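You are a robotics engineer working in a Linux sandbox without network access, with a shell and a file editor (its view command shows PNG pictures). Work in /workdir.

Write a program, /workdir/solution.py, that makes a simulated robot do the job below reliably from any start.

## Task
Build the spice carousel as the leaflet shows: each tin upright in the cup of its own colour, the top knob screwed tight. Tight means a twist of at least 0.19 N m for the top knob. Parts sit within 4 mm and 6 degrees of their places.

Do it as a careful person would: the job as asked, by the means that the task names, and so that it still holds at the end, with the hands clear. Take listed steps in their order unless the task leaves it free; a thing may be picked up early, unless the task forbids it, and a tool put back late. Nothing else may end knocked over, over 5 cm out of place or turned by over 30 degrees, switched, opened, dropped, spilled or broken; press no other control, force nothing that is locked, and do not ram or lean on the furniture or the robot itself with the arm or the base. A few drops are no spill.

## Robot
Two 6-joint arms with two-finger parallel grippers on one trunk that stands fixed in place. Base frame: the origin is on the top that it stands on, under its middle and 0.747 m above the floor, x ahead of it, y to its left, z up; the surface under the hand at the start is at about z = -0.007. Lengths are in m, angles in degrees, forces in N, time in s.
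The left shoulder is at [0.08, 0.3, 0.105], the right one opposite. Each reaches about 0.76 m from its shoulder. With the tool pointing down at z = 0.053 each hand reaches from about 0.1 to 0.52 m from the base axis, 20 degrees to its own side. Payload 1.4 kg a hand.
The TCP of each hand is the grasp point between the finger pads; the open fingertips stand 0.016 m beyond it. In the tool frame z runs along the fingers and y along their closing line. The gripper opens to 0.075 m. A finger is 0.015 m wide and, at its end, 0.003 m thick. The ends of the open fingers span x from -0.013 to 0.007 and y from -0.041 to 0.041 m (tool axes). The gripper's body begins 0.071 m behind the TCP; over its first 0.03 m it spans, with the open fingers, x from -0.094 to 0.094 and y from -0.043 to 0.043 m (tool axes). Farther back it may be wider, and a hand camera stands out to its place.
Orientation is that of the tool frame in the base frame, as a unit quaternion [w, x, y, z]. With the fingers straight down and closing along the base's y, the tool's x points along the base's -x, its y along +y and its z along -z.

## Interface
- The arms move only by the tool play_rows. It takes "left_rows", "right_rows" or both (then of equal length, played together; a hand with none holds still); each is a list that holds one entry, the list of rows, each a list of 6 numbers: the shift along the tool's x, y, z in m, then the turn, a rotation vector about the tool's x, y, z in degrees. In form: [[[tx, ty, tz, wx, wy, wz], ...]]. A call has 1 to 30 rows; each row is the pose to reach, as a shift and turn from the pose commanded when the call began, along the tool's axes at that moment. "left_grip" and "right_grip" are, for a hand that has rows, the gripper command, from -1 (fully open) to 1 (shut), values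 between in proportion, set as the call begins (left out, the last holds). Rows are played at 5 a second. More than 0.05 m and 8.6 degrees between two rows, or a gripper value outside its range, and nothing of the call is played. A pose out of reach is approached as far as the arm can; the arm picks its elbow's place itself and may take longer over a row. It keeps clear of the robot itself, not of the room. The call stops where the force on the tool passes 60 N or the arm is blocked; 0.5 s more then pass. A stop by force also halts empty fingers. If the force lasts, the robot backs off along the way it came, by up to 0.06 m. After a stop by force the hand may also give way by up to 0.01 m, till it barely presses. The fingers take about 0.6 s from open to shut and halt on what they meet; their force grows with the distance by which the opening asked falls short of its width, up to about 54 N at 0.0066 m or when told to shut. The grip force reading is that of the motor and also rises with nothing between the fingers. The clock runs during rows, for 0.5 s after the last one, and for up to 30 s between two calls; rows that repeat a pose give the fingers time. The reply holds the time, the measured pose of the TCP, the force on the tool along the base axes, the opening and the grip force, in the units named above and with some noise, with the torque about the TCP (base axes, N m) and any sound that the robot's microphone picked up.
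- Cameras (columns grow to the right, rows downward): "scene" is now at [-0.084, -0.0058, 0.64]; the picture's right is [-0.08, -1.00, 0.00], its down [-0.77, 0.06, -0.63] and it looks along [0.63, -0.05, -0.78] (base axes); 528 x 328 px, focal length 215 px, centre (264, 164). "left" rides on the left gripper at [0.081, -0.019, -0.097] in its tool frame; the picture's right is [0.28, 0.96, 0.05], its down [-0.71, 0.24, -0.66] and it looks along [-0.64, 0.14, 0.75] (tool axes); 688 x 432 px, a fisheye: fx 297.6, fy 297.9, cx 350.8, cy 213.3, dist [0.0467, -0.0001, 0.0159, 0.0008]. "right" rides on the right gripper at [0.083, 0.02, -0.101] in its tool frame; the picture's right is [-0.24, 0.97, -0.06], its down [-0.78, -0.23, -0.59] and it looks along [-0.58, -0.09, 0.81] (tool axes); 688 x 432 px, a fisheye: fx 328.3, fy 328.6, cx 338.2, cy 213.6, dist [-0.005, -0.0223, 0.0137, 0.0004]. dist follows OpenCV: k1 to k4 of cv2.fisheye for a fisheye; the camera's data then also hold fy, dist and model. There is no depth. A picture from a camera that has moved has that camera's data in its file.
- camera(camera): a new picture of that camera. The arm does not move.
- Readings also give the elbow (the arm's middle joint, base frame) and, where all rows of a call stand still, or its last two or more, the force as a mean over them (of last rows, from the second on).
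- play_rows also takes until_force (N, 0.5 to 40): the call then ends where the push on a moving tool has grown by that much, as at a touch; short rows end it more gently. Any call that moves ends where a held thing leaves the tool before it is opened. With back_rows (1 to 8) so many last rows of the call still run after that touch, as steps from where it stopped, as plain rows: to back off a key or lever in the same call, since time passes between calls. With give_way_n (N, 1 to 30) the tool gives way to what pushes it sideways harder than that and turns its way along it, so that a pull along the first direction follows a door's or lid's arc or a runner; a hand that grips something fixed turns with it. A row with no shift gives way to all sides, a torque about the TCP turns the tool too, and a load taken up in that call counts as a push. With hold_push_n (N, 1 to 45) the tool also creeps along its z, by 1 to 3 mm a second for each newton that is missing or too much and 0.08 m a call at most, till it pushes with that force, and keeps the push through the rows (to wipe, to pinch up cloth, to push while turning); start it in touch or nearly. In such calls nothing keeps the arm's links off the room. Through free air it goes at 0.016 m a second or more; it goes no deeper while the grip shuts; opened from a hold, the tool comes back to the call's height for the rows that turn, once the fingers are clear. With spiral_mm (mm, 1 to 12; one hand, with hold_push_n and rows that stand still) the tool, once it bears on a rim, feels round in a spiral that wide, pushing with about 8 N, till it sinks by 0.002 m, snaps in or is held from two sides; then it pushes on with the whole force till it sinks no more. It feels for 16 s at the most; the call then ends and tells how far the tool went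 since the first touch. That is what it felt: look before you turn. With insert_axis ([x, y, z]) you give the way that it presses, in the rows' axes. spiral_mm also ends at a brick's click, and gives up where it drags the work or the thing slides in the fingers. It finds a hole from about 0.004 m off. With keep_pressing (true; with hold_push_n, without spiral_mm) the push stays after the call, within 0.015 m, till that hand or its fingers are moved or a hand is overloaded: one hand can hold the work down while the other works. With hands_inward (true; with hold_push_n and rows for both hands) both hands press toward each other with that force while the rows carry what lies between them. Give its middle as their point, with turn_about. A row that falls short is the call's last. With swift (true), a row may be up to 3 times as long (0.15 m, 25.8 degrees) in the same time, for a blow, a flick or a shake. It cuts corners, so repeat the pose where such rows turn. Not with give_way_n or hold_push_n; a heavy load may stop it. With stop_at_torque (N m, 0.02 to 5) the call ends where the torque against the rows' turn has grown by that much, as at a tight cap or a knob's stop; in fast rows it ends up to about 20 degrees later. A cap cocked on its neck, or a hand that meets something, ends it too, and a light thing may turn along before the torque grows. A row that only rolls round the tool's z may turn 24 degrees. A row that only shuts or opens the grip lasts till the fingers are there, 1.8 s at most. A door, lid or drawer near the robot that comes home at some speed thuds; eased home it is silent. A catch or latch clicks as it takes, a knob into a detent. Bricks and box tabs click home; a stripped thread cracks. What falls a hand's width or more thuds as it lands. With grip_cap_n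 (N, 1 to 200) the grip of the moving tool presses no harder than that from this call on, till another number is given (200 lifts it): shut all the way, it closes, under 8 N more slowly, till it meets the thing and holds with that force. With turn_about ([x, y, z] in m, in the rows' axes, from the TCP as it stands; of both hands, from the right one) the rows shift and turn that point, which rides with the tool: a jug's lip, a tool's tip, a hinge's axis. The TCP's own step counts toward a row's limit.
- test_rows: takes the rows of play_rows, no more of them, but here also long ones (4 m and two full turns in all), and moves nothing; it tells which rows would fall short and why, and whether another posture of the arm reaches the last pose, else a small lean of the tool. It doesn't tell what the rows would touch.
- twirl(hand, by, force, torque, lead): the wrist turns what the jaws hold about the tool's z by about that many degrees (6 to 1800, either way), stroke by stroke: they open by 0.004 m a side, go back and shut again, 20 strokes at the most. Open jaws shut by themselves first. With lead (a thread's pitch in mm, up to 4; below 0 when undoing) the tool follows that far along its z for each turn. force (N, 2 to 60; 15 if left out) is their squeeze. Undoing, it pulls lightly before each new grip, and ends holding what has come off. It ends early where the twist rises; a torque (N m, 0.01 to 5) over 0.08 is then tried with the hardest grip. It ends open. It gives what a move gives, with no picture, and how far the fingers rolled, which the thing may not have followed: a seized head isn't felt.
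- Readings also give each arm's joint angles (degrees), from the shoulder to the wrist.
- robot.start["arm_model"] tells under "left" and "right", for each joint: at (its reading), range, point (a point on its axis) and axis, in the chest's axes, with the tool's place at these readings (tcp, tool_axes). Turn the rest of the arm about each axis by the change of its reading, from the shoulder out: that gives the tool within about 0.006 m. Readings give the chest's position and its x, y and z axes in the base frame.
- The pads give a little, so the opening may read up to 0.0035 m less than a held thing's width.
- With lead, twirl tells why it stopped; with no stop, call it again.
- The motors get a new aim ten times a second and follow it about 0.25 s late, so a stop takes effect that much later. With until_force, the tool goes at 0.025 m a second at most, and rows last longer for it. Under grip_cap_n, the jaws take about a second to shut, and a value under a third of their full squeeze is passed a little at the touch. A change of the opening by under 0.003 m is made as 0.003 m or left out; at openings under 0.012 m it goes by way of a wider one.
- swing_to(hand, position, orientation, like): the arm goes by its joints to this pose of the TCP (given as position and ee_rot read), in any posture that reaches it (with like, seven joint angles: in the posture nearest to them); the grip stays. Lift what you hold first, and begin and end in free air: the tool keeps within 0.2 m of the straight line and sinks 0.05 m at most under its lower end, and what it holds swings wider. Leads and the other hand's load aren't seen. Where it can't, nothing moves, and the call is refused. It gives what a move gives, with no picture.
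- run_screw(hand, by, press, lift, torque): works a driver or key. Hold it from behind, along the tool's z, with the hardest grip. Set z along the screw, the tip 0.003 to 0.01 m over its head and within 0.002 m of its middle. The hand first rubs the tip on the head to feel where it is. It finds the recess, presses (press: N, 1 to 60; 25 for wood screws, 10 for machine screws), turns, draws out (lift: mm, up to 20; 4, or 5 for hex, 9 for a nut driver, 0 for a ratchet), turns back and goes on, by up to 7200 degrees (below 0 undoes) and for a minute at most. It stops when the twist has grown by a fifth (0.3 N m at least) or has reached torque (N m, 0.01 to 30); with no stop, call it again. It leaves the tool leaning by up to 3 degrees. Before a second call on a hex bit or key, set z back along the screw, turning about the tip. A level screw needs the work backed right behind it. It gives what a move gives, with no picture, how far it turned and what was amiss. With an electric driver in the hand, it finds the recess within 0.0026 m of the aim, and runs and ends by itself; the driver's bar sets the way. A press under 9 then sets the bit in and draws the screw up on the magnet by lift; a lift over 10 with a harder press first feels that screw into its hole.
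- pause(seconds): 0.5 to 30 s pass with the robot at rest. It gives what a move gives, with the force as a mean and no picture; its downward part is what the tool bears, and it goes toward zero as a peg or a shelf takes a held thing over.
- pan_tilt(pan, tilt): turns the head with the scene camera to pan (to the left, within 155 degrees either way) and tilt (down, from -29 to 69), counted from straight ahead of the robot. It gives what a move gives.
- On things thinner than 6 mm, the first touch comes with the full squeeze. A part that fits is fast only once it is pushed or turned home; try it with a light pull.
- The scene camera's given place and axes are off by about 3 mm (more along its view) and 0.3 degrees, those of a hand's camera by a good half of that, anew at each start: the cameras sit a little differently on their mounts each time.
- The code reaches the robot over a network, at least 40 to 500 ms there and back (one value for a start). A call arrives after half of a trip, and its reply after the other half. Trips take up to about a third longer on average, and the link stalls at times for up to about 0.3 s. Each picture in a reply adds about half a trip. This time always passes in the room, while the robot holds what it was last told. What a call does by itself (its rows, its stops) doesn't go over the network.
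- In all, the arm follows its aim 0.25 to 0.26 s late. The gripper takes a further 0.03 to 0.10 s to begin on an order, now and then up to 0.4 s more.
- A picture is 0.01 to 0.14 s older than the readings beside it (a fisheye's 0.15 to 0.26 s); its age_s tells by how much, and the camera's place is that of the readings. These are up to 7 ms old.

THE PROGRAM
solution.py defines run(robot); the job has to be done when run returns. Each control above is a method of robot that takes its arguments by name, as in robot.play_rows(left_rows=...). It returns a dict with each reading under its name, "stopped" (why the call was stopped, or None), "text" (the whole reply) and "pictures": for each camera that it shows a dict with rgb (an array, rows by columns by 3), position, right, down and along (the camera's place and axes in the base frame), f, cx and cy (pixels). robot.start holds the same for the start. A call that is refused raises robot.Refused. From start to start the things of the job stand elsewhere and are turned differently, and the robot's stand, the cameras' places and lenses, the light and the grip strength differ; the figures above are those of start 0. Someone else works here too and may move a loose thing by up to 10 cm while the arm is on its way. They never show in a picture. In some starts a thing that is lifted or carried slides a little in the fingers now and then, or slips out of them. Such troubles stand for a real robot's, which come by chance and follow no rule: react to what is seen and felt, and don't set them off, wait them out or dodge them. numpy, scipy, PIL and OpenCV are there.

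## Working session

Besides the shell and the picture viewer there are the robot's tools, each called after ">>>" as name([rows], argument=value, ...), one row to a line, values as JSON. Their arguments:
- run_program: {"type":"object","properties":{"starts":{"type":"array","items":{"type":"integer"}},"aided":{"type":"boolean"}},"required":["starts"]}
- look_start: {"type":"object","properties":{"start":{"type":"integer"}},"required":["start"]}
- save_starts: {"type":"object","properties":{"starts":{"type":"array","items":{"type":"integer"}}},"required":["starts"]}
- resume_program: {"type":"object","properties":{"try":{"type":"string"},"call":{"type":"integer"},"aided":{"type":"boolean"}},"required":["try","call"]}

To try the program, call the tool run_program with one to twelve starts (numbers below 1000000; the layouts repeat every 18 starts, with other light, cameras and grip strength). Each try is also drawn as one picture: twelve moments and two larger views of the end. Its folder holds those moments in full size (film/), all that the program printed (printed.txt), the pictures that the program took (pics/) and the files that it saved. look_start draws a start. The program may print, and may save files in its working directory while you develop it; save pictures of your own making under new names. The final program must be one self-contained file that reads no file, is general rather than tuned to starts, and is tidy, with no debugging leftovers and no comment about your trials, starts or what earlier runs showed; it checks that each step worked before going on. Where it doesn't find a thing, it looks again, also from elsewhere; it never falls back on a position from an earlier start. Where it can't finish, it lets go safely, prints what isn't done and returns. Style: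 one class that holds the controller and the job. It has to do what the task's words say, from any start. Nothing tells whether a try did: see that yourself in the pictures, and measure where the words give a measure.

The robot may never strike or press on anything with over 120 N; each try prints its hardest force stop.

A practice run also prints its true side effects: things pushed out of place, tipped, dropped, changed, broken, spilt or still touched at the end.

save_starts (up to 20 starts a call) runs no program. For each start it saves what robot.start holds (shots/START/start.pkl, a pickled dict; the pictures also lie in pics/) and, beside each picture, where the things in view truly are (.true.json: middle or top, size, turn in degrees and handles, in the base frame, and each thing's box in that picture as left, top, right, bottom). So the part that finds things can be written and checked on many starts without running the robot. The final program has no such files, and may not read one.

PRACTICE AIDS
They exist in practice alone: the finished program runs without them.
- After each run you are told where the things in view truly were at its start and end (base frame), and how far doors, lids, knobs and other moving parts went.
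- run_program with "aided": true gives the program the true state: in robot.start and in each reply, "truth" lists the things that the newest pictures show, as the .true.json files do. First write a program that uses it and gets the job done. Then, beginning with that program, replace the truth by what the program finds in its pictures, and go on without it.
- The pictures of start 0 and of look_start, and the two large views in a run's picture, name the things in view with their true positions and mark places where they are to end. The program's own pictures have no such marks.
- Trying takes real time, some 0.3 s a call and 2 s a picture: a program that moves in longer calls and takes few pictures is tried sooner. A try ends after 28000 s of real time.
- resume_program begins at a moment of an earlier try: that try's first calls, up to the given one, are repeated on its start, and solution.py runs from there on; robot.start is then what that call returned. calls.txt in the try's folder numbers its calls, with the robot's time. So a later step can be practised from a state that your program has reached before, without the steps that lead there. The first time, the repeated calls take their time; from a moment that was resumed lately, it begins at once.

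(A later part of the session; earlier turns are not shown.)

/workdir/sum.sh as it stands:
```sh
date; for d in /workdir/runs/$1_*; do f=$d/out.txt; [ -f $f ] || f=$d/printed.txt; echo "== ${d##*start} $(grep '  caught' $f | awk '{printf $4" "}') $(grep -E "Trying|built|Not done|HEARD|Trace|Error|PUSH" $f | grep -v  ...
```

>>> run_program(starts=[300,301,302,303,304,305,306,307,313,314,315,316])

```text
start 300: the program ran to its end; ended at 1641 s after 805 calls; force stops 0; side effects: none; picture: runs/062_start300/film.png
truly, at the start (base frame, m): carousel base middle [0.291, 0.127, 0.101], turned -102.0 degrees; ball race middle [0.393, -0.251, 0.004], turned -5.0 degrees; paprika tin middle [0.369, -0.028, 0.026], turned -94.0 degrees; turmeric tin middle [0.247, -0.344, 0.026], turned -15.0 degrees; oregano tin middle [0.434, -0.048, 0.026], turned 104.0 degrees; cinnamon tin middle [0.205, -0.188, 0.026], turned 16.0 degrees; poppy tin middle [0.42, 0.02, 0.026], turned -86.0 degrees; garlic tin middle [0.291, 0.313, 0.026], turned 152.0 degrees; large turntable middle [0.32, 0.542, 0.016], turned -108.0 degrees; cumin tin middle [0.459, 0.129, 0.026], turned 56.0 degrees; sumac tin middle [0.16, 0.17, 0.026], turned -54.0 degrees; pepper tin middle [0.199, -0.023, 0.026], turned -99.0 degrees; ginger tin middle [0.325, -0.167, 0.026], turned 18.0 degrees; small turntable middle [0.421, 0.326, 0.026], turned -78.0 degrees; spacer column middle [0.386, -0.188, 0.026], turned 160.0 degrees; brass collar middle [0.278, 0.012, 0.004], turned 174.0 degrees
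truly, at the end (base frame, m): paprika tin middle [0.217, 0.097, 0.062], turned -167.0 degrees; turmeric tin middle [0.277, 0.052, 0.062], turned 34.0 degrees; poppy tin middle [0.294, 0.202, 0.062], turned -56.0 degrees; garlic tin middle [0.225, 0.171, 0.062], turned -170.0 degrees; large turntable middle [0.286, 0.126, 0.047], turned 173.0 degrees; cumin tin middle [0.307, 0.08, 0.155], turned 84.0 degrees; sumac tin middle [0.334, 0.148, 0.155], turned -16.0 degrees; pepper tin middle [0.265, 0.174, 0.155], turned -81.0 degrees; ginger tin middle [0.24, 0.104, 0.155], turned 66.0 degrees; small turntable middle [0.286, 0.126, 0.15], turned -110.0 degrees; brass collar middle [0.287, 0.126, 0.184], turned -168.0 degrees; top knob middle [0.286, 0.126, 0.21], turned -47.0 degrees
The carousel is built. The knob was tightened with 0.39 N m.

start 301: the program ran to its end; ended at 1558 s after 796 calls; force stops 0; side effects: none; picture: runs/062_start301/film.png
truly, at the start (base frame, m): carousel base middle [0.336, 0.189, 0.089], turned -111.0 degrees; ball race middle [0.219, 0.283, 0.0], turned 0.0 degrees; paprika tin middle [0.153, -0.266, 0.02], turned 151.0 degrees; turmeric tin middle [0.351, -0.1, 0.02], turned 97.0 degrees; oregano tin middle [0.44, -0.034, 0.02], turned 84.0 degrees; cinnamon tin middle [0.235, 0.387, 0.02], turned -7.0 degrees; poppy tin middle [0.27, 0.023, 0.02], turned 117.0 degrees; garlic tin middle [0.427, 0.032, 0.02], turned 58.0 degrees; large turntable middle [0.478, 0.529, 0.011], turned 70.0 degrees; cumin tin middle [0.358, 0.01, 0.02], turned -110.0 degrees; sumac tin middle [0.428, -0.115, 0.02], turned -167.0 degrees; pepper tin middle [0.492, 0.141, 0.02], turned 74.0 degrees; ginger tin middle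 [0.209, 0.144, 0.02], turned 36.0 degrees; small turntable middle [0.459, 0.319, 0.021], turned -106.0 degrees; spacer column middle [0.176, -0.023, 0.021], turned 30.0 degrees; brass collar middle [0.493, 0.22, 0.0], turned -65.0 degrees
truly, at the end (base frame, m): turmeric tin middle [0.289, 0.27, 0.054], turned 81.0 degrees; oregano tin middle [0.234, 0.226, 0.054], turned 119.0 degrees; cinnamon tin middle [0.245, 0.158, 0.054], turned -133.0 degrees; poppy tin middle [0.31, 0.134, 0.054], turned 168.0 degrees; large turntable middle [0.299, 0.202, 0.039], turned 9.0 degrees; cumin tin middle [0.321, 0.16, 0.139], turned -101.0 degrees; sumac tin middle [0.34, 0.224, 0.139], turned -92.0 degrees; pepper tin middle [0.276, 0.243, 0.139], turned 24.0 degrees; ginger tin middle [0.258, 0.179, 0.139], turned 38.0 degrees; small turntable middle [0.299, 0.202, 0.134], turned -107.0 degrees; brass collar middle [0.299, 0.202, 0.165], turned -33.0 degrees; top knob middle [0.299, 0.202, 0.189], turned -150.0 degrees
Trying again: something has been moved
Trying again: stopped in row 5 (left hand): the held thing left the tool; the commanded pose is now the measured one
Trying again: the poppy is not in the hand
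Trying again: something has been moved
Trying again: the collar catches on its way down
The carousel is built. The knob was tightened with 0.64 N m.

start 302: the program ran to its end; ended at 1650 s after 889 calls; force stops 0; side effects: none; picture: runs/062_start302/film.png
truly, at the start (base frame, m): carousel base middle [0.276, 0.157, 0.102], turned -77.0 degrees; ball race middle [0.095, 0.171, 0.003], turned 152.0 degrees; paprika tin middle [0.446, 0.124, 0.025], turned -160.0 degrees; turmeric tin middle [0.221, -0.074, 0.025], turned -44.0 degrees; oregano tin middle [0.284, -0.188, 0.025], turned -102.0 degrees; cinnamon tin middle [0.097, 0.082, 0.025], turned 71.0 degrees; poppy tin middle [0.424, -0.172, 0.025], turned 160.0 degrees; garlic tin middle [0.218, 0.05, 0.025], turned -54.0 degrees; large turntable middle [0.225, 0.494, 0.015], turned 15.0 degrees; cumin tin middle [0.337, -0.049, 0.025], turned 176.0 degrees; sumac tin middle [0.396, 0.246, 0.025], turned -96.0 degrees; pepper tin middle [0.452, 0.054, 0.025], turned 171.0 degrees; ginger tin middle [0.456, -0.033, 0.025], turned 4.0 degrees; small turntable middle [0.439, 0.417, 0.026], turned 99.0 degrees; spacer column middle [0.26, 0.294, 0.026], turned -38.0 degrees; brass collar middle [0.4, 0.108, 0.003], turned -166.0 degrees
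truly, at the end (base frame, m): turmeric tin middle [0.247, 0.25, 0.062], turned 4.0 degrees; oregano tin middle [0.169, 0.248, 0.062], turned -82.0 degrees; cinnamon tin middle [0.133, 0.18, 0.062], turned 138.0 degrees; poppy tin middle [0.172, 0.116, 0.062], turned -142.0 degrees; garlic tin middle [0.249, 0.117, 0.062], turned -10.0 degrees; large turntable middle [0.209, 0.182, 0.046], turned -29.0 degrees; cumin tin middle [0.223, 0.234, 0.157], turned -155.0 degrees; sumac tin middle [0.158, 0.196, 0.157], turned -87.0 degrees; pepper tin middle [0.196, 0.131, 0.157], turned -162.0 degrees; ginger tin middle [0.26, 0.17, 0.157], turned 34.0 degrees; small turntable middle [0.209, 0.183, 0.151], turned 30.0 degrees; brass collar middle [0.209, 0.182, 0.186], turned 120.0 degrees; top knob middle [0.209, 0.183, 0.213], turned 14.0 degrees
Trying again: something has been moved
Trying again: a pose is out of reach
The carousel is built. The knob was tightened with 0.54 N m.

start 303: the program ran to its end; ended at 1543 s after 853 calls; force stops 0; side effects: none; picture: runs/062_start303/film.png
truly, at the start (base frame, m): carousel base middle [0.241, 0.351, 0.092], turned -81.0 degrees; ball race middle [0.411, 0.178, -0.002], turned -125.0 degrees; paprika tin middle [0.25, -0.078, 0.019], turned 21.0 degrees; turmeric tin middle [0.04, -0.131, 0.019], turned -62.0 degrees; oregano tin middle [0.394, -0.094, 0.019], turned -81.0 degrees; cinnamon tin middle [0.324, 0.028, 0.019], turned 60.0 degrees; poppy tin middle [0.208, 0.189, 0.019], turned 68.0 degrees; garlic tin middle [0.464, 0.044, 0.019], turned 141.0 degrees; large turntable middle [0.376, 0.57, 0.01], turned 163.0 degrees; cumin tin middle [0.456, -0.184, 0.019], turned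 60.0 degrees; sumac tin middle [0.229, -0.305, 0.019], turned -10.0 degrees; pepper tin middle [0.241, 0.084, 0.019], turned 7.0 degrees; ginger tin middle [0.381, -0.162, 0.019], turned 152.0 degrees; small turntable middle [0.464, 0.31, 0.019], turned -112.0 degrees; spacer column middle [0.212, 0.024, 0.019], turned 120.0 degrees; brass collar middle [0.399, 0.099, -0.002], turned -178.0 degrees
truly, at the end (base frame, m): paprika tin middle [0.161, 0.322, 0.054], turned -75.0 degrees; turmeric tin middle [0.218, 0.277, 0.054], turned 45.0 degrees; oregano tin middle [0.286, 0.305, 0.054], turned 38.0 degrees; garlic tin middle [0.17, 0.395, 0.054], turned -121.0 degrees; large turntable middle [0.228, 0.35, 0.039], turned 172.0 degrees; cumin tin middle [0.24, 0.301, 0.144], turned 81.0 degrees; sumac tin middle [0.277, 0.362, 0.144], turned 69.0 degrees; pepper tin middle [0.216, 0.397, 0.144], turned 128.0 degrees; ginger tin middle [0.181, 0.338, 0.144], turned -118.0 degrees; small turntable middle [0.228, 0.35, 0.139], turned -121.0 degrees; brass collar middle [0.228, 0.35, 0.172], turned -102.0 degrees; top knob middle [0.228, 0.35, 0.197], turned 33.0 degrees
Trying again: a pose was out of reach
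The carousel is built. The knob was tightened with 0.41 N m.

start 304: the program ran to its end; ended at 1341 s after 729 calls; force stops 0; side effects: none; picture: runs/062_start304/film.png
truly, at the start (base frame, m): carousel base middle [0.312, 0.181, 0.088], turned -97.0 degrees; ball race middle [0.196, 0.317, -0.004], turned -86.0 degrees; paprika tin middle [0.462, 0.045, 0.017], turned -177.0 degrees; turmeric tin middle [0.126, 0.01, 0.017], turned 33.0 degrees; oregano tin middle [0.477, 0.274, 0.017], turned -173.0 degrees; cinnamon tin middle [0.241, -0.005, 0.017], turned -6.0 degrees; poppy tin middle [0.225, -0.218, 0.017], turned -123.0 degrees; garlic tin middle [0.276, -0.12, 0.017], turned 118.0 degrees; large turntable middle [0.156, 0.5, 0.008], turned -89.0 degrees; cumin tin middle [0.37, -0.285, 0.017], turned -139.0 degrees; sumac tin middle [0.323, -0.017, 0.017], turned -150.0 degrees; pepper tin middle [0.46, 0.139, 0.017], turned -78.0 degrees; ginger tin middle [0.155, 0.148, 0.017], turned 132.0 degrees; small turntable middle [0.376, 0.41, 0.017], turned -91.0 degrees; spacer column middle [0.207, 0.068, 0.017], turned 132.0 degrees; brass collar middle [0.479, -0.011, -0.004], turned 17.0 degrees
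truly, at the end (base frame, m): paprika tin middle [0.297, 0.112, 0.051], turned 168.0 degrees; poppy tin middle [0.254, 0.227, 0.051], turned -4.0 degrees; garlic tin middle [0.242, 0.158, 0.051], turned 107.0 degrees; large turntable middle [0.31, 0.183, 0.036], turned -130.0 degrees; cumin tin middle [0.304, 0.135, 0.139], turned -79.0 degrees; sumac tin middle [0.357, 0.177, 0.139], turned -99.0 degrees; pepper tin middle [0.314, 0.232, 0.139], turned -79.0 degrees; ginger tin middle [0.262, 0.187, 0.139], turned 121.0 degrees; small turntable middle [0.31, 0.183, 0.134], turned -141.0 degrees; brass collar middle [0.31, 0.183, 0.166], turned 87.0 degrees; top knob middle [0.31, 0.183, 0.191], turned 9.0 degrees
Trying again: the turmeric is not where it was
The carousel is built. The knob was tightened with 0.41 N m.

start 305: the program ran to its end; ended at 1726 s after 829 calls; force stops 0; side effects: none; picture: runs/062_start305/film.png
truly, at the start (base frame, m): carousel base middle [0.171, 0.121, 0.097], turned 161.0 degrees; ball race middle [0.462, 0.069, -0.002], turned 26.0 degrees; paprika tin middle [0.375, 0.071, 0.02], turned 31.0 degrees; turmeric tin middle [0.26, -0.33, 0.02], turned 138.0 degrees; oregano tin middle [0.048, -0.149, 0.02], turned -84.0 degrees; cinnamon tin middle [0.263, -0.017, 0.02], turned -5.0 degrees; poppy tin middle [0.507, -0.256, 0.02], turned -63.0 degrees; garlic tin middle [0.303, -0.12, 0.02], turned 85.0 degrees; large turntable middle [0.207, 0.509, 0.011], turned 65.0 degrees; cumin tin middle [0.399, -0.155, 0.02], turned -33.0 degrees; sumac tin middle [0.185, -0.257, 0.02], turned 143.0 degrees; pepper tin middle [0.374, -0.069, 0.02], turned -143.0 degrees; ginger tin middle [0.237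, -0.104, 0.02], turned -108.0 degrees; small turntable middle [0.4, 0.24, 0.021], turned -108.0 degrees; spacer column middle [0.194, -0.02, 0.021], turned -120.0 degrees; brass collar middle [0.528, -0.125, -0.002], turned 36.0 degrees
truly, at the end (base frame, m): paprika tin middle [0.187, 0.045, 0.057], turned 18.0 degrees; oregano tin middle [0.218, 0.175, 0.057], turned -27.0 degrees; cinnamon tin middle [0.143, 0.193, 0.057], turned 62.0 degrees; poppy tin middle [0.091, 0.137, 0.057], turned 4.0 degrees; garlic tin middle [0.113, 0.064, 0.057], turned -178.0 degrees; large turntable middle [0.165, 0.12, 0.041], turned -104.0 degrees; cumin tin middle [0.134, 0.08, 0.151], turned 33.0 degrees; sumac tin middle [0.206, 0.087, 0.151], turned -91.0 degrees; pepper tin middle [0.199, 0.161, 0.151], turned -147.0 degrees; ginger tin middle [0.125, 0.153, 0.151], turned -91.0 degrees; small turntable middle [0.166, 0.12, 0.145], turned -174.0 degrees; brass collar middle [0.166, 0.12, 0.18], turned 82.0 degrees; top knob middle [0.166, 0.12, 0.206], turned 25.0 degrees
The carousel is built. The knob was tightened with 0.42 N m.

start 306: the program ran to its end; ended at 1607 s after 878 calls; force stops 0; side effects: none; picture: runs/062_start306/film.png
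truly, at the start (base frame, m): carousel base middle [0.385, 0.194, 0.095], turned -108.0 degrees; ball race middle [0.099, 0.143, -0.001], turned -8.0 degrees; paprika tin middle [0.22, -0.112, 0.021], turned 116.0 degrees; turmeric tin middle [0.138, 0.063, 0.021], turned 134.0 degrees; oregano tin middle [0.288, -0.291, 0.021], turned -60.0 degrees; cinnamon tin middle [0.465, 0.016, 0.021], turned 67.0 degrees; poppy tin middle [0.38, -0.016, 0.021], turned 176.0 degrees; garlic tin middle [0.333, -0.195, 0.021], turned 26.0 degrees; large turntable middle [0.411, 0.57, 0.011], turned 119.0 degrees; cumin tin middle [0.48, 0.106, 0.021], turned 108.0 degrees; sumac tin middle [0.459, -0.138, 0.021], turned -69.0 degrees; pepper tin middle [0.227, 0.146, 0.021], turned 146.0 degrees; ginger tin middle [0.325, 0.079, 0.021], turned 144.0 degrees; small turntable middle [0.478, 0.339, 0.021], turned -92.0 degrees; spacer column middle [0.295, -0.071, 0.021], turned 151.0 degrees; brass collar middle [0.346, -0.096, -0.001], turned 178.0 degrees
truly, at the end (base frame, m): paprika tin middle [0.379, 0.268, 0.056], turned -173.0 degrees; turmeric tin middle [0.318, 0.226, 0.056], turned -106.0 degrees; oregano tin middle [0.323, 0.152, 0.056], turned -70.0 degrees; cinnamon tin middle [0.391, 0.12, 0.056], turned 107.0 degrees; poppy tin middle [0.452, 0.162, 0.056], turned -144.0 degrees; large turntable middle [0.385, 0.194, 0.041], turned 64.0 degrees; cumin tin middle [0.433, 0.179, 0.148], turned 107.0 degrees; sumac tin middle [0.4, 0.243, 0.148], turned -89.0 degrees; pepper tin middle [0.336, 0.21, 0.148], turned -174.0 degrees; ginger tin middle [0.37, 0.146, 0.148], turned 173.0 degrees; small turntable middle [0.384, 0.194, 0.142], turned -63.0 degrees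; spacer column middle [0.385, 0.195, 0.087], turned -178.0 degrees; brass collar middle [0.385, 0.194, 0.176], turned 166.0 degrees; top knob middle [0.384, 0.194, 0.202], turned -168.0 degrees
The carousel is built. The knob was tightened with 0.50 N m.

start 307: the program ran to its end; ended at 1725 s after 907 calls; force stops 0; side effects: none; picture: runs/062_start307/film.png
truly, at the start (base frame, m): carousel base middle [0.284, 0.168, 0.097], turned -93.0 degrees; ball race middle [0.469, 0.22, -0.003], turned -26.0 degrees; paprika tin middle [0.433, -0.02, 0.019], turned -55.0 degrees; turmeric tin middle [0.255, -0.047, 0.019], turned -97.0 degrees; oregano tin middle [0.493, -0.056, 0.019], turned -48.0 degrees; cinnamon tin middle [0.393, -0.103, 0.019], turned -137.0 degrees; poppy tin middle [0.29, -0.247, 0.019], turned -95.0 degrees; garlic tin middle [0.152, 0.215, 0.019], turned -1.0 degrees; large turntable middle [0.161, 0.553, 0.009], turned -177.0 degrees; cumin tin middle [0.534, -0.263, 0.019], turned 16.0 degrees; sumac tin middle [0.31, -0.38, 0.019], turned -111.0 degrees; pepper tin middle [0.488, 0.082, 0.019], turned -127.0 degrees; ginger tin middle [0.136, 0.128, 0.019], turned 92.0 degrees; small turntable middle [0.431, 0.358, 0.02], turned -107.0 degrees; spacer column middle [0.203, -0.146, 0.02], turned 117.0 degrees; brass collar middle [0.364, 0.036, -0.003], turned -143.0 degrees
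truly, at the end (base frame, m): turmeric tin middle [0.272, 0.245, 0.057], turned -39.0 degrees; oregano tin middle [0.211, 0.196, 0.057], turned -8.0 degrees; cinnamon tin middle [0.222, 0.118, 0.057], turned -109.0 degrees; poppy tin middle [0.295, 0.09, 0.057], turned -88.0 degrees; large turntable middle [0.284, 0.167, 0.041], turned 8.0 degrees; cumin tin middle [0.271, 0.117, 0.153], turned 75.0 degrees; sumac tin middle [0.336, 0.155, 0.153], turned -43.0 degrees; pepper tin middle [0.297, 0.219, 0.153], turned -128.0 degrees; ginger tin middle [0.233, 0.181, 0.153], turned 82.0 degrees; small turntable middle [0.284, 0.168, 0.147], turned -148.0 degrees; brass collar middle [0.285, 0.168, 0.183], turned 117.0 degrees; top knob middle [0.284, 0.168, 0.21], turned -69.0 degrees
Trying again: stopped in row 5 (left hand): the held thing left the tool; the commanded pose is now the measured one
Trying again: the large turntable is not in the hand
Trying again: the sumac catches on its way down
The carousel is built. The knob was tightened with 0.47 N m.

start 313: the program ran to its end; ended at 1438 s after 805 calls; force stops 0; side effects: none; picture: runs/062_start313/film.png
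truly, at the start (base frame, m): carousel base middle [0.234, 0.164, 0.108], turned 4.0 degrees; ball race middle [0.458, 0.27, 0.006], turned -95.0 degrees; paprika tin middle [0.264, -0.043, 0.029], turned 151.0 degrees; turmeric tin middle [0.504, -0.093, 0.029], turned -115.0 degrees; oregano tin middle [0.207, -0.15, 0.029], turned 58.0 degrees; cinnamon tin middle [0.378, 0.232, 0.029], turned 27.0 degrees; poppy tin middle [0.342, -0.023, 0.029], turned -151.0 degrees; garlic tin middle [0.453, 0.066, 0.029], turned 102.0 degrees; large turntable middle [0.231, 0.672, 0.019], turned -150.0 degrees; cumin tin middle [0.161, -0.026, 0.029], turned 96.0 degrees; sumac tin middle [0.418, -0.151, 0.029], turned 73.0 degrees; pepper tin middle [0.278, 0.346, 0.029], turned 165.0 degrees; ginger tin middle [0.319, 0.074, 0.029], turned -36.0 degrees; small turntable middle [0.398, 0.42, 0.029], turned -89.0 degrees; spacer column middle [0.289, -0.152, 0.029], turned -49.0 degrees; brass collar middle [0.355, 0.185, 0.006], turned 77.0 degrees
truly, at the end (base frame, m): paprika tin middle [0.233, 0.245, 0.067], turned -166.0 degrees; turmeric tin middle [0.163, 0.208, 0.067], turned -61.0 degrees; oregano tin middle [0.159, 0.129, 0.067], turned 81.0 degrees; cinnamon tin middle [0.227, 0.085, 0.067], turned -10.0 degrees; large turntable middle [0.23, 0.165, 0.051], turned 58.0 degrees; cumin tin middle [0.232, 0.112, 0.165], turned 100.0 degrees; sumac tin middle [0.285, 0.168, 0.165], turned 127.0 degrees; pepper tin middle [0.228, 0.219, 0.165], turned 138.0 degrees; ginger tin middle [0.176, 0.162, 0.165], turned 51.0 degrees; small turntable middle [0.23, 0.165, 0.159], turned -132.0 degrees; brass collar middle [0.23, 0.165, 0.195], turned -178.0 degrees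; top knob middle [0.23, 0.165, 0.222], turned -55.0 degrees
The carousel is built. The knob was tightened with 0.61 N m.

start 314: the program ran to its end; ended at 1256 s after 774 calls; force stops 0; side effects: none; picture: runs/062_start314/film.png
truly, at the start (base frame, m): carousel base middle [0.324, 0.216, 0.104], turned -14.0 degrees; ball race middle [0.452, 0.187, 0.005], turned -53.0 degrees; paprika tin middle [0.448, -0.036, 0.027], turned 76.0 degrees; turmeric tin middle [0.009, -0.163, 0.027], turned -147.0 degrees; oregano tin middle [0.178, 0.277, 0.027], turned -79.0 degrees; cinnamon tin middle [0.164, 0.106, 0.027], turned -5.0 degrees; poppy tin middle [0.267, -0.114, 0.027], turned -137.0 degrees; garlic tin middle [0.456, -0.128, 0.027], turned 47.0 degrees; large turntable middle [0.201, 0.583, 0.017], turned -72.0 degrees; cumin tin middle [0.347, 0.036, 0.027], turned 137.0 degrees; sumac tin middle [0.191, -0.047, 0.027], turned 155.0 degrees; pepper tin middle [0.307, 0.357, 0.027], turned -96.0 degrees; ginger tin middle [0.532, -0.073, 0.027], turned -14.0 degrees; small turntable middle [0.453, 0.404, 0.027], turned -75.0 degrees; spacer column middle [0.356, -0.099, 0.027], turned 141.0 degrees; brass collar middle [0.45, 0.276, 0.005], turned 64.0 degrees
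truly, at the end (base frame, m): paprika tin middle [0.278, 0.154, 0.064], turned 86.0 degrees; turmeric tin middle [0.355, 0.147, 0.064], turned -128.0 degrees; poppy tin middle [0.29, 0.285, 0.064], turned -68.0 degrees; garlic tin middle [0.247, 0.224, 0.064], turned 117.0 degrees; large turntable middle [0.323, 0.216, 0.048], turned -155.0 degrees; cumin tin middle [0.362, 0.182, 0.158], turned 158.0 degrees; sumac tin middle [0.356, 0.256, 0.158], turned -125.0 degrees; pepper tin middle [0.283, 0.249, 0.158], turned -87.0 degrees; ginger tin middle [0.289, 0.175, 0.158], turned 16.0 degrees; small turntable middle [0.323, 0.216, 0.152], turned -86.0 degrees; spacer column middle [0.323, 0.216, 0.095], turned 174.0 degrees; brass collar middle [0.323, 0.216, 0.187], turned 123.0 degrees; top knob middle [0.323, 0.216, 0.214], turned -15.0 degrees
The carousel is built. The knob was tightened with 0.56 N m.

start 315: the program ran to its end; ended at 1640 s after 843 calls; force stops 0; side effects: none; picture: runs/062_start315/film.png
truly, at the start (base frame, m): carousel base middle [0.263, 0.21, 0.107], turned -92.0 degrees; ball race middle [0.284, 0.365, 0.006], turned 13.0 degrees; paprika tin middle [0.167, -0.029, 0.029], turned 122.0 degrees; turmeric tin middle [0.289, 0.044, 0.029], turned -49.0 degrees; oregano tin middle [0.473, 0.029, 0.029], turned -122.0 degrees; cinnamon tin middle [0.473, 0.207, 0.029], turned 147.0 degrees; poppy tin middle [0.477, -0.092, 0.029], turned -96.0 degrees; garlic tin middle [0.432, -0.25, 0.029], turned -85.0 degrees; large turntable middle [0.488, 0.615, 0.019], turned -108.0 degrees; cumin tin middle [0.31, -0.202, 0.029], turned 129.0 degrees; sumac tin middle [0.407, 0.036, 0.029], turned 108.0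 degrees; pepper tin middle [0.301, -0.102, 0.029], turned -52.0 degrees; ginger tin middle [0.377, -0.09, 0.029], turned -78.0 degrees; small turntable middle [0.45, 0.35, 0.029], turned -92.0 degrees; spacer column middle [0.28, -0.032, 0.029], turned 68.0 degrees; brass collar middle [0.542, -0.029, 0.006], turned 103.0 degrees
truly, at the end (base frame, m): paprika tin middle [0.178, 0.22, 0.066], turned -153.0 degrees; turmeric tin middle [0.207, 0.147, 0.066], turned -34.0 degrees; oregano tin middle [0.285, 0.137, 0.066], turned -126.0 degrees; garlic tin middle [0.227, 0.282, 0.066], turned -59.0 degrees; large turntable middle [0.256, 0.209, 0.05], turned 142.0 degrees; cumin tin middle [0.275, 0.159, 0.162], turned 136.0 degrees; sumac tin middle [0.305, 0.228, 0.162], turned 153.0 degrees; pepper tin middle [0.237, 0.26, 0.162], turned -25.0 degrees; ginger tin middle [0.207, 0.19, 0.162], turned -31.0 degrees; small turntable middle [0.256, 0.209, 0.156], turned -114.0 degrees; brass collar middle [0.256, 0.209, 0.192], turned 128.0 degrees; top knob middle [0.255, 0.209, 0.219], turned -154.0 degrees
The carousel is built. The knob was tightened with 0.57 N m.

start 316: the program ran to its end; ended at 1674 s after 875 calls; force stops 0; side effects: none; picture: runs/062_start316/film.png
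truly, at the start (base frame, m): carousel base middle [0.17, 0.018, 0.096], turned -122.0 degrees; ball race middle [0.51, -0.114, -0.002], turned 57.0 degrees; paprika tin middle [0.525, -0.416, 0.02], turned -88.0 degrees; turmeric tin middle [0.275, -0.515, 0.02], turned 124.0 degrees; oregano tin middle [0.133, -0.186, 0.02], turned 110.0 degrees; cinnamon tin middle [0.373, -0.327, 0.02], turned -178.0 degrees; poppy tin middle [0.402, -0.454, 0.02], turned -10.0 degrees; garlic tin middle [0.085, -0.563, 0.02], turned 149.0 degrees; large turntable middle [0.248, 0.304, 0.01], turned 85.0 degrees; cumin tin middle [0.287, -0.292, 0.02], turned -170.0 degrees; pepper tin middle [0.51, -0.197, 0.02], turned 40.0 degrees; ginger tin middle [0.457, -0.267, 0.02], turned -135.0 degrees; small turntable middle [0.448, 0.014, 0.021], turned -95.0 degrees; spacer column middle [0.28, -0.178, 0.021], turned 15.0 degrees; brass collar middle [0.337, -0.206, -0.002], turned -147.0 degrees; top knob middle [0.41, -0.138, 0.009], turned 148.0 degrees
truly, at the end (base frame, m): turmeric tin middle [0.202, 0.082, 0.057], turned -68.0 degrees; oregano tin middle [0.126, 0.072, 0.057], turned -174.0 degrees; cinnamon tin middle [0.097, 0.0, 0.057], turned -99.0 degrees; poppy tin middle [0.145, -0.059, 0.057], turned 159.0 degrees; large turntable middle [0.173, 0.011, 0.041], turned -22.0 degrees; cumin tin middle [0.225, 0.008, 0.151], turned 16.0 degrees; sumac tin middle [0.176, 0.064, 0.151], turned -171.0 degrees; pepper tin middle [0.122, 0.014, 0.151], turned 177.0 degrees; ginger tin middle [0.169, -0.041, 0.151], turned -58.0 degrees; small turntable middle [0.173, 0.011, 0.145], turned -49.0 degrees; brass collar middle [0.174, 0.011, 0.18], turned -119.0 degrees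; top knob middle [0.173, 0.011, 0.206], turned 141.0 degrees
Trying again: stopped in row 7 (right hand): the held thing left the tool; the commanded pose is now the measured one
Trying again: the turmeric is not in the hand
Trying again: stopped in row 6 (right hand): the held thing left the tool; the commanded pose is now the measured one
Trying again: the turmeric is not in the hand
Trying again: the poppy is not where it was
The carousel is built. The knob was tightened with 0.40 N m.
```

```bash
cd /workdir && rm -rf /tmp/src_062 && cp -r src /tmp/src_062 && cmp solution.py runs/062_start300/solution.py && echo same && ls runs/062_start300 runs/062_start300/film && sh sum.sh 062 && grep -il "thud\|crack" runs/062_*/calls.txt runs/062_*/printed.txt; head -5 runs/062_start300/calls.txt | cut -c1-200
```

```text
same
runs/062_start300:
calls.txt
film
film.png
pics
printed.txt
solution.py

runs/062_start300/film:
00_0s.png
01_84s.png
02_160s.png
03_420s.png
04_578s.png
05_750s.png
06_946s.png
07_1037s.png
08_1124s.png
09_1292s.png
10_1599s.png
11_1641s.png
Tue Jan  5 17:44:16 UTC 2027
== 300  1 BUILT 0.39 N m.;
== 301  2 something has been moved;1 the poppy is not in the hand;1 the collar catches on its way down;1 BUILT 0.64 N m.;
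== 302  1 something has been moved;1 a pose is out of reach;1 BUILT 0.54 N m.;
== 303  1 a pose was out of reach;1 BUILT 0.41 N m.;
== 304  1 the turmeric is not where it was;1 BUILT 0.41 N m.;
== 305  1 BUILT 0.42 N m.;
== 306  1 BUILT 0.50 N m.;
== 307  1 the sumac catches on its way down;1 the large turntable is not in the hand;1 BUILT 0.47 N m.;
== 313  1 BUILT 0.61 N m.;
== 314  1 BUILT 0.56 N m.;
== 315  1 BUILT 0.57 N m.;
== 316  2 the turmeric is not in the hand;1 the poppy is not where it was;1 BUILT 0.40 N m.;
1 0.8 s swing_to
2 3.6 s play_rows
3 4.6 s swing_to
4 7.3 s play_rows
5 11.9 s play_rows
```

View /workdir/runs/062_start302/film.png

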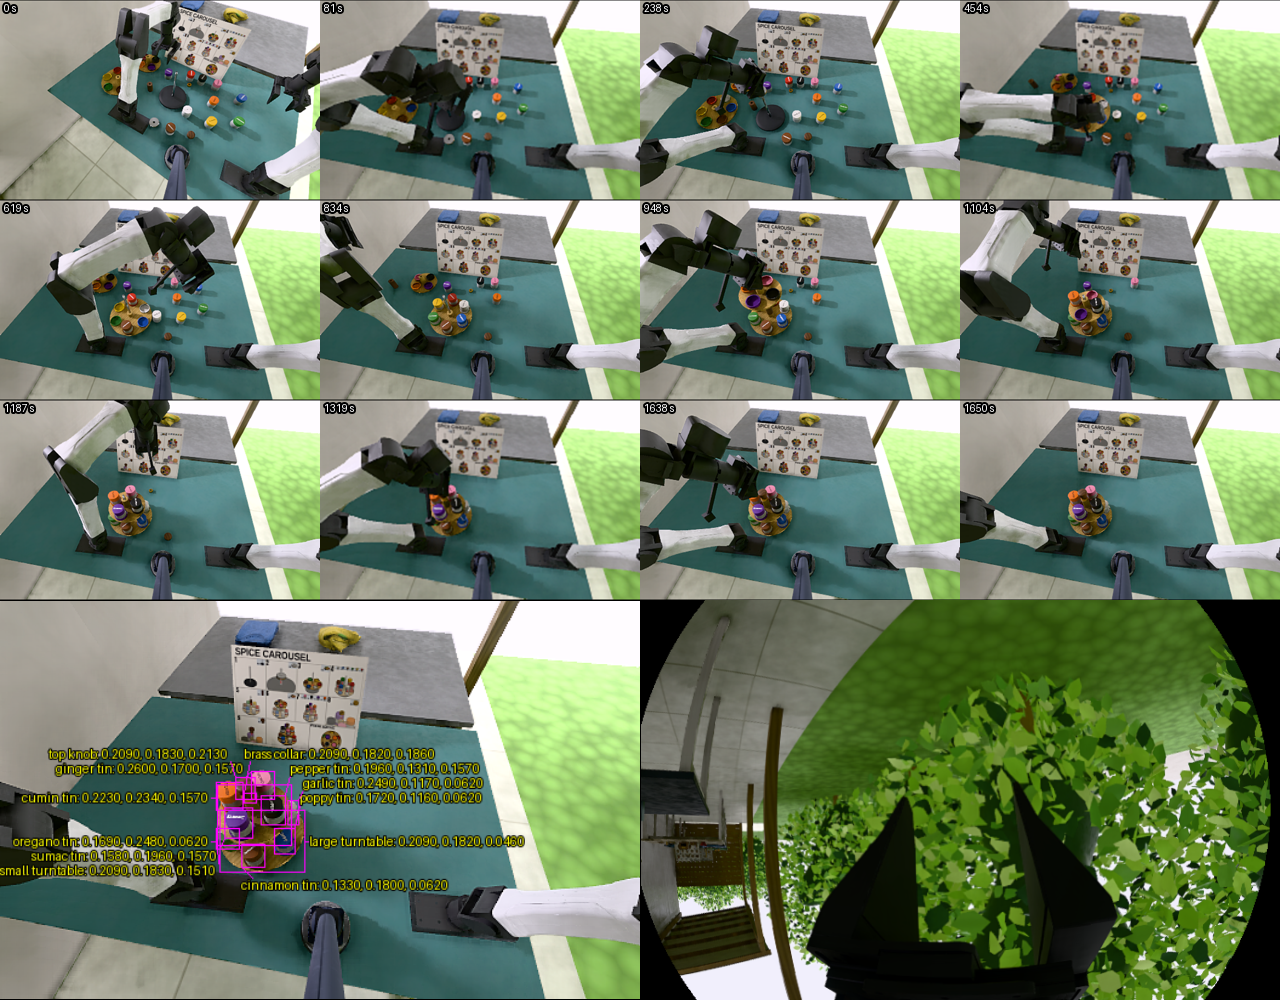

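```bash
cd /workdir && cat > dev/ends.py <<'E'
import sys,glob,cv2,numpy as np
ims=[]
for d in sorted(glob.glob('/workdir/runs/%s_*'%sys.argv[1])):
    im=cv2.imread(sorted(glob.glob(d+'/film/11_*.png'))[0]); im=cv2.resize(im[20:300,70:430],None,fx=1.1,fy=1.1,interpolation=cv2.INTER_CUBIC)
    im=(255*(im/255.)**.75).astype(np.uint8); cv2.putText(im,d[-3:],(4,18),0,.6,(0,255,255),2); ims.append(im)
cv2.imwrite('/workdir/pics/ends_%s.png'%sys.argv[1],np.vstack([np.hstack(ims[i:i+4]) for i in range(0,12,4)]))
E
python dev/ends.py 062
```

```text
(no output)
```

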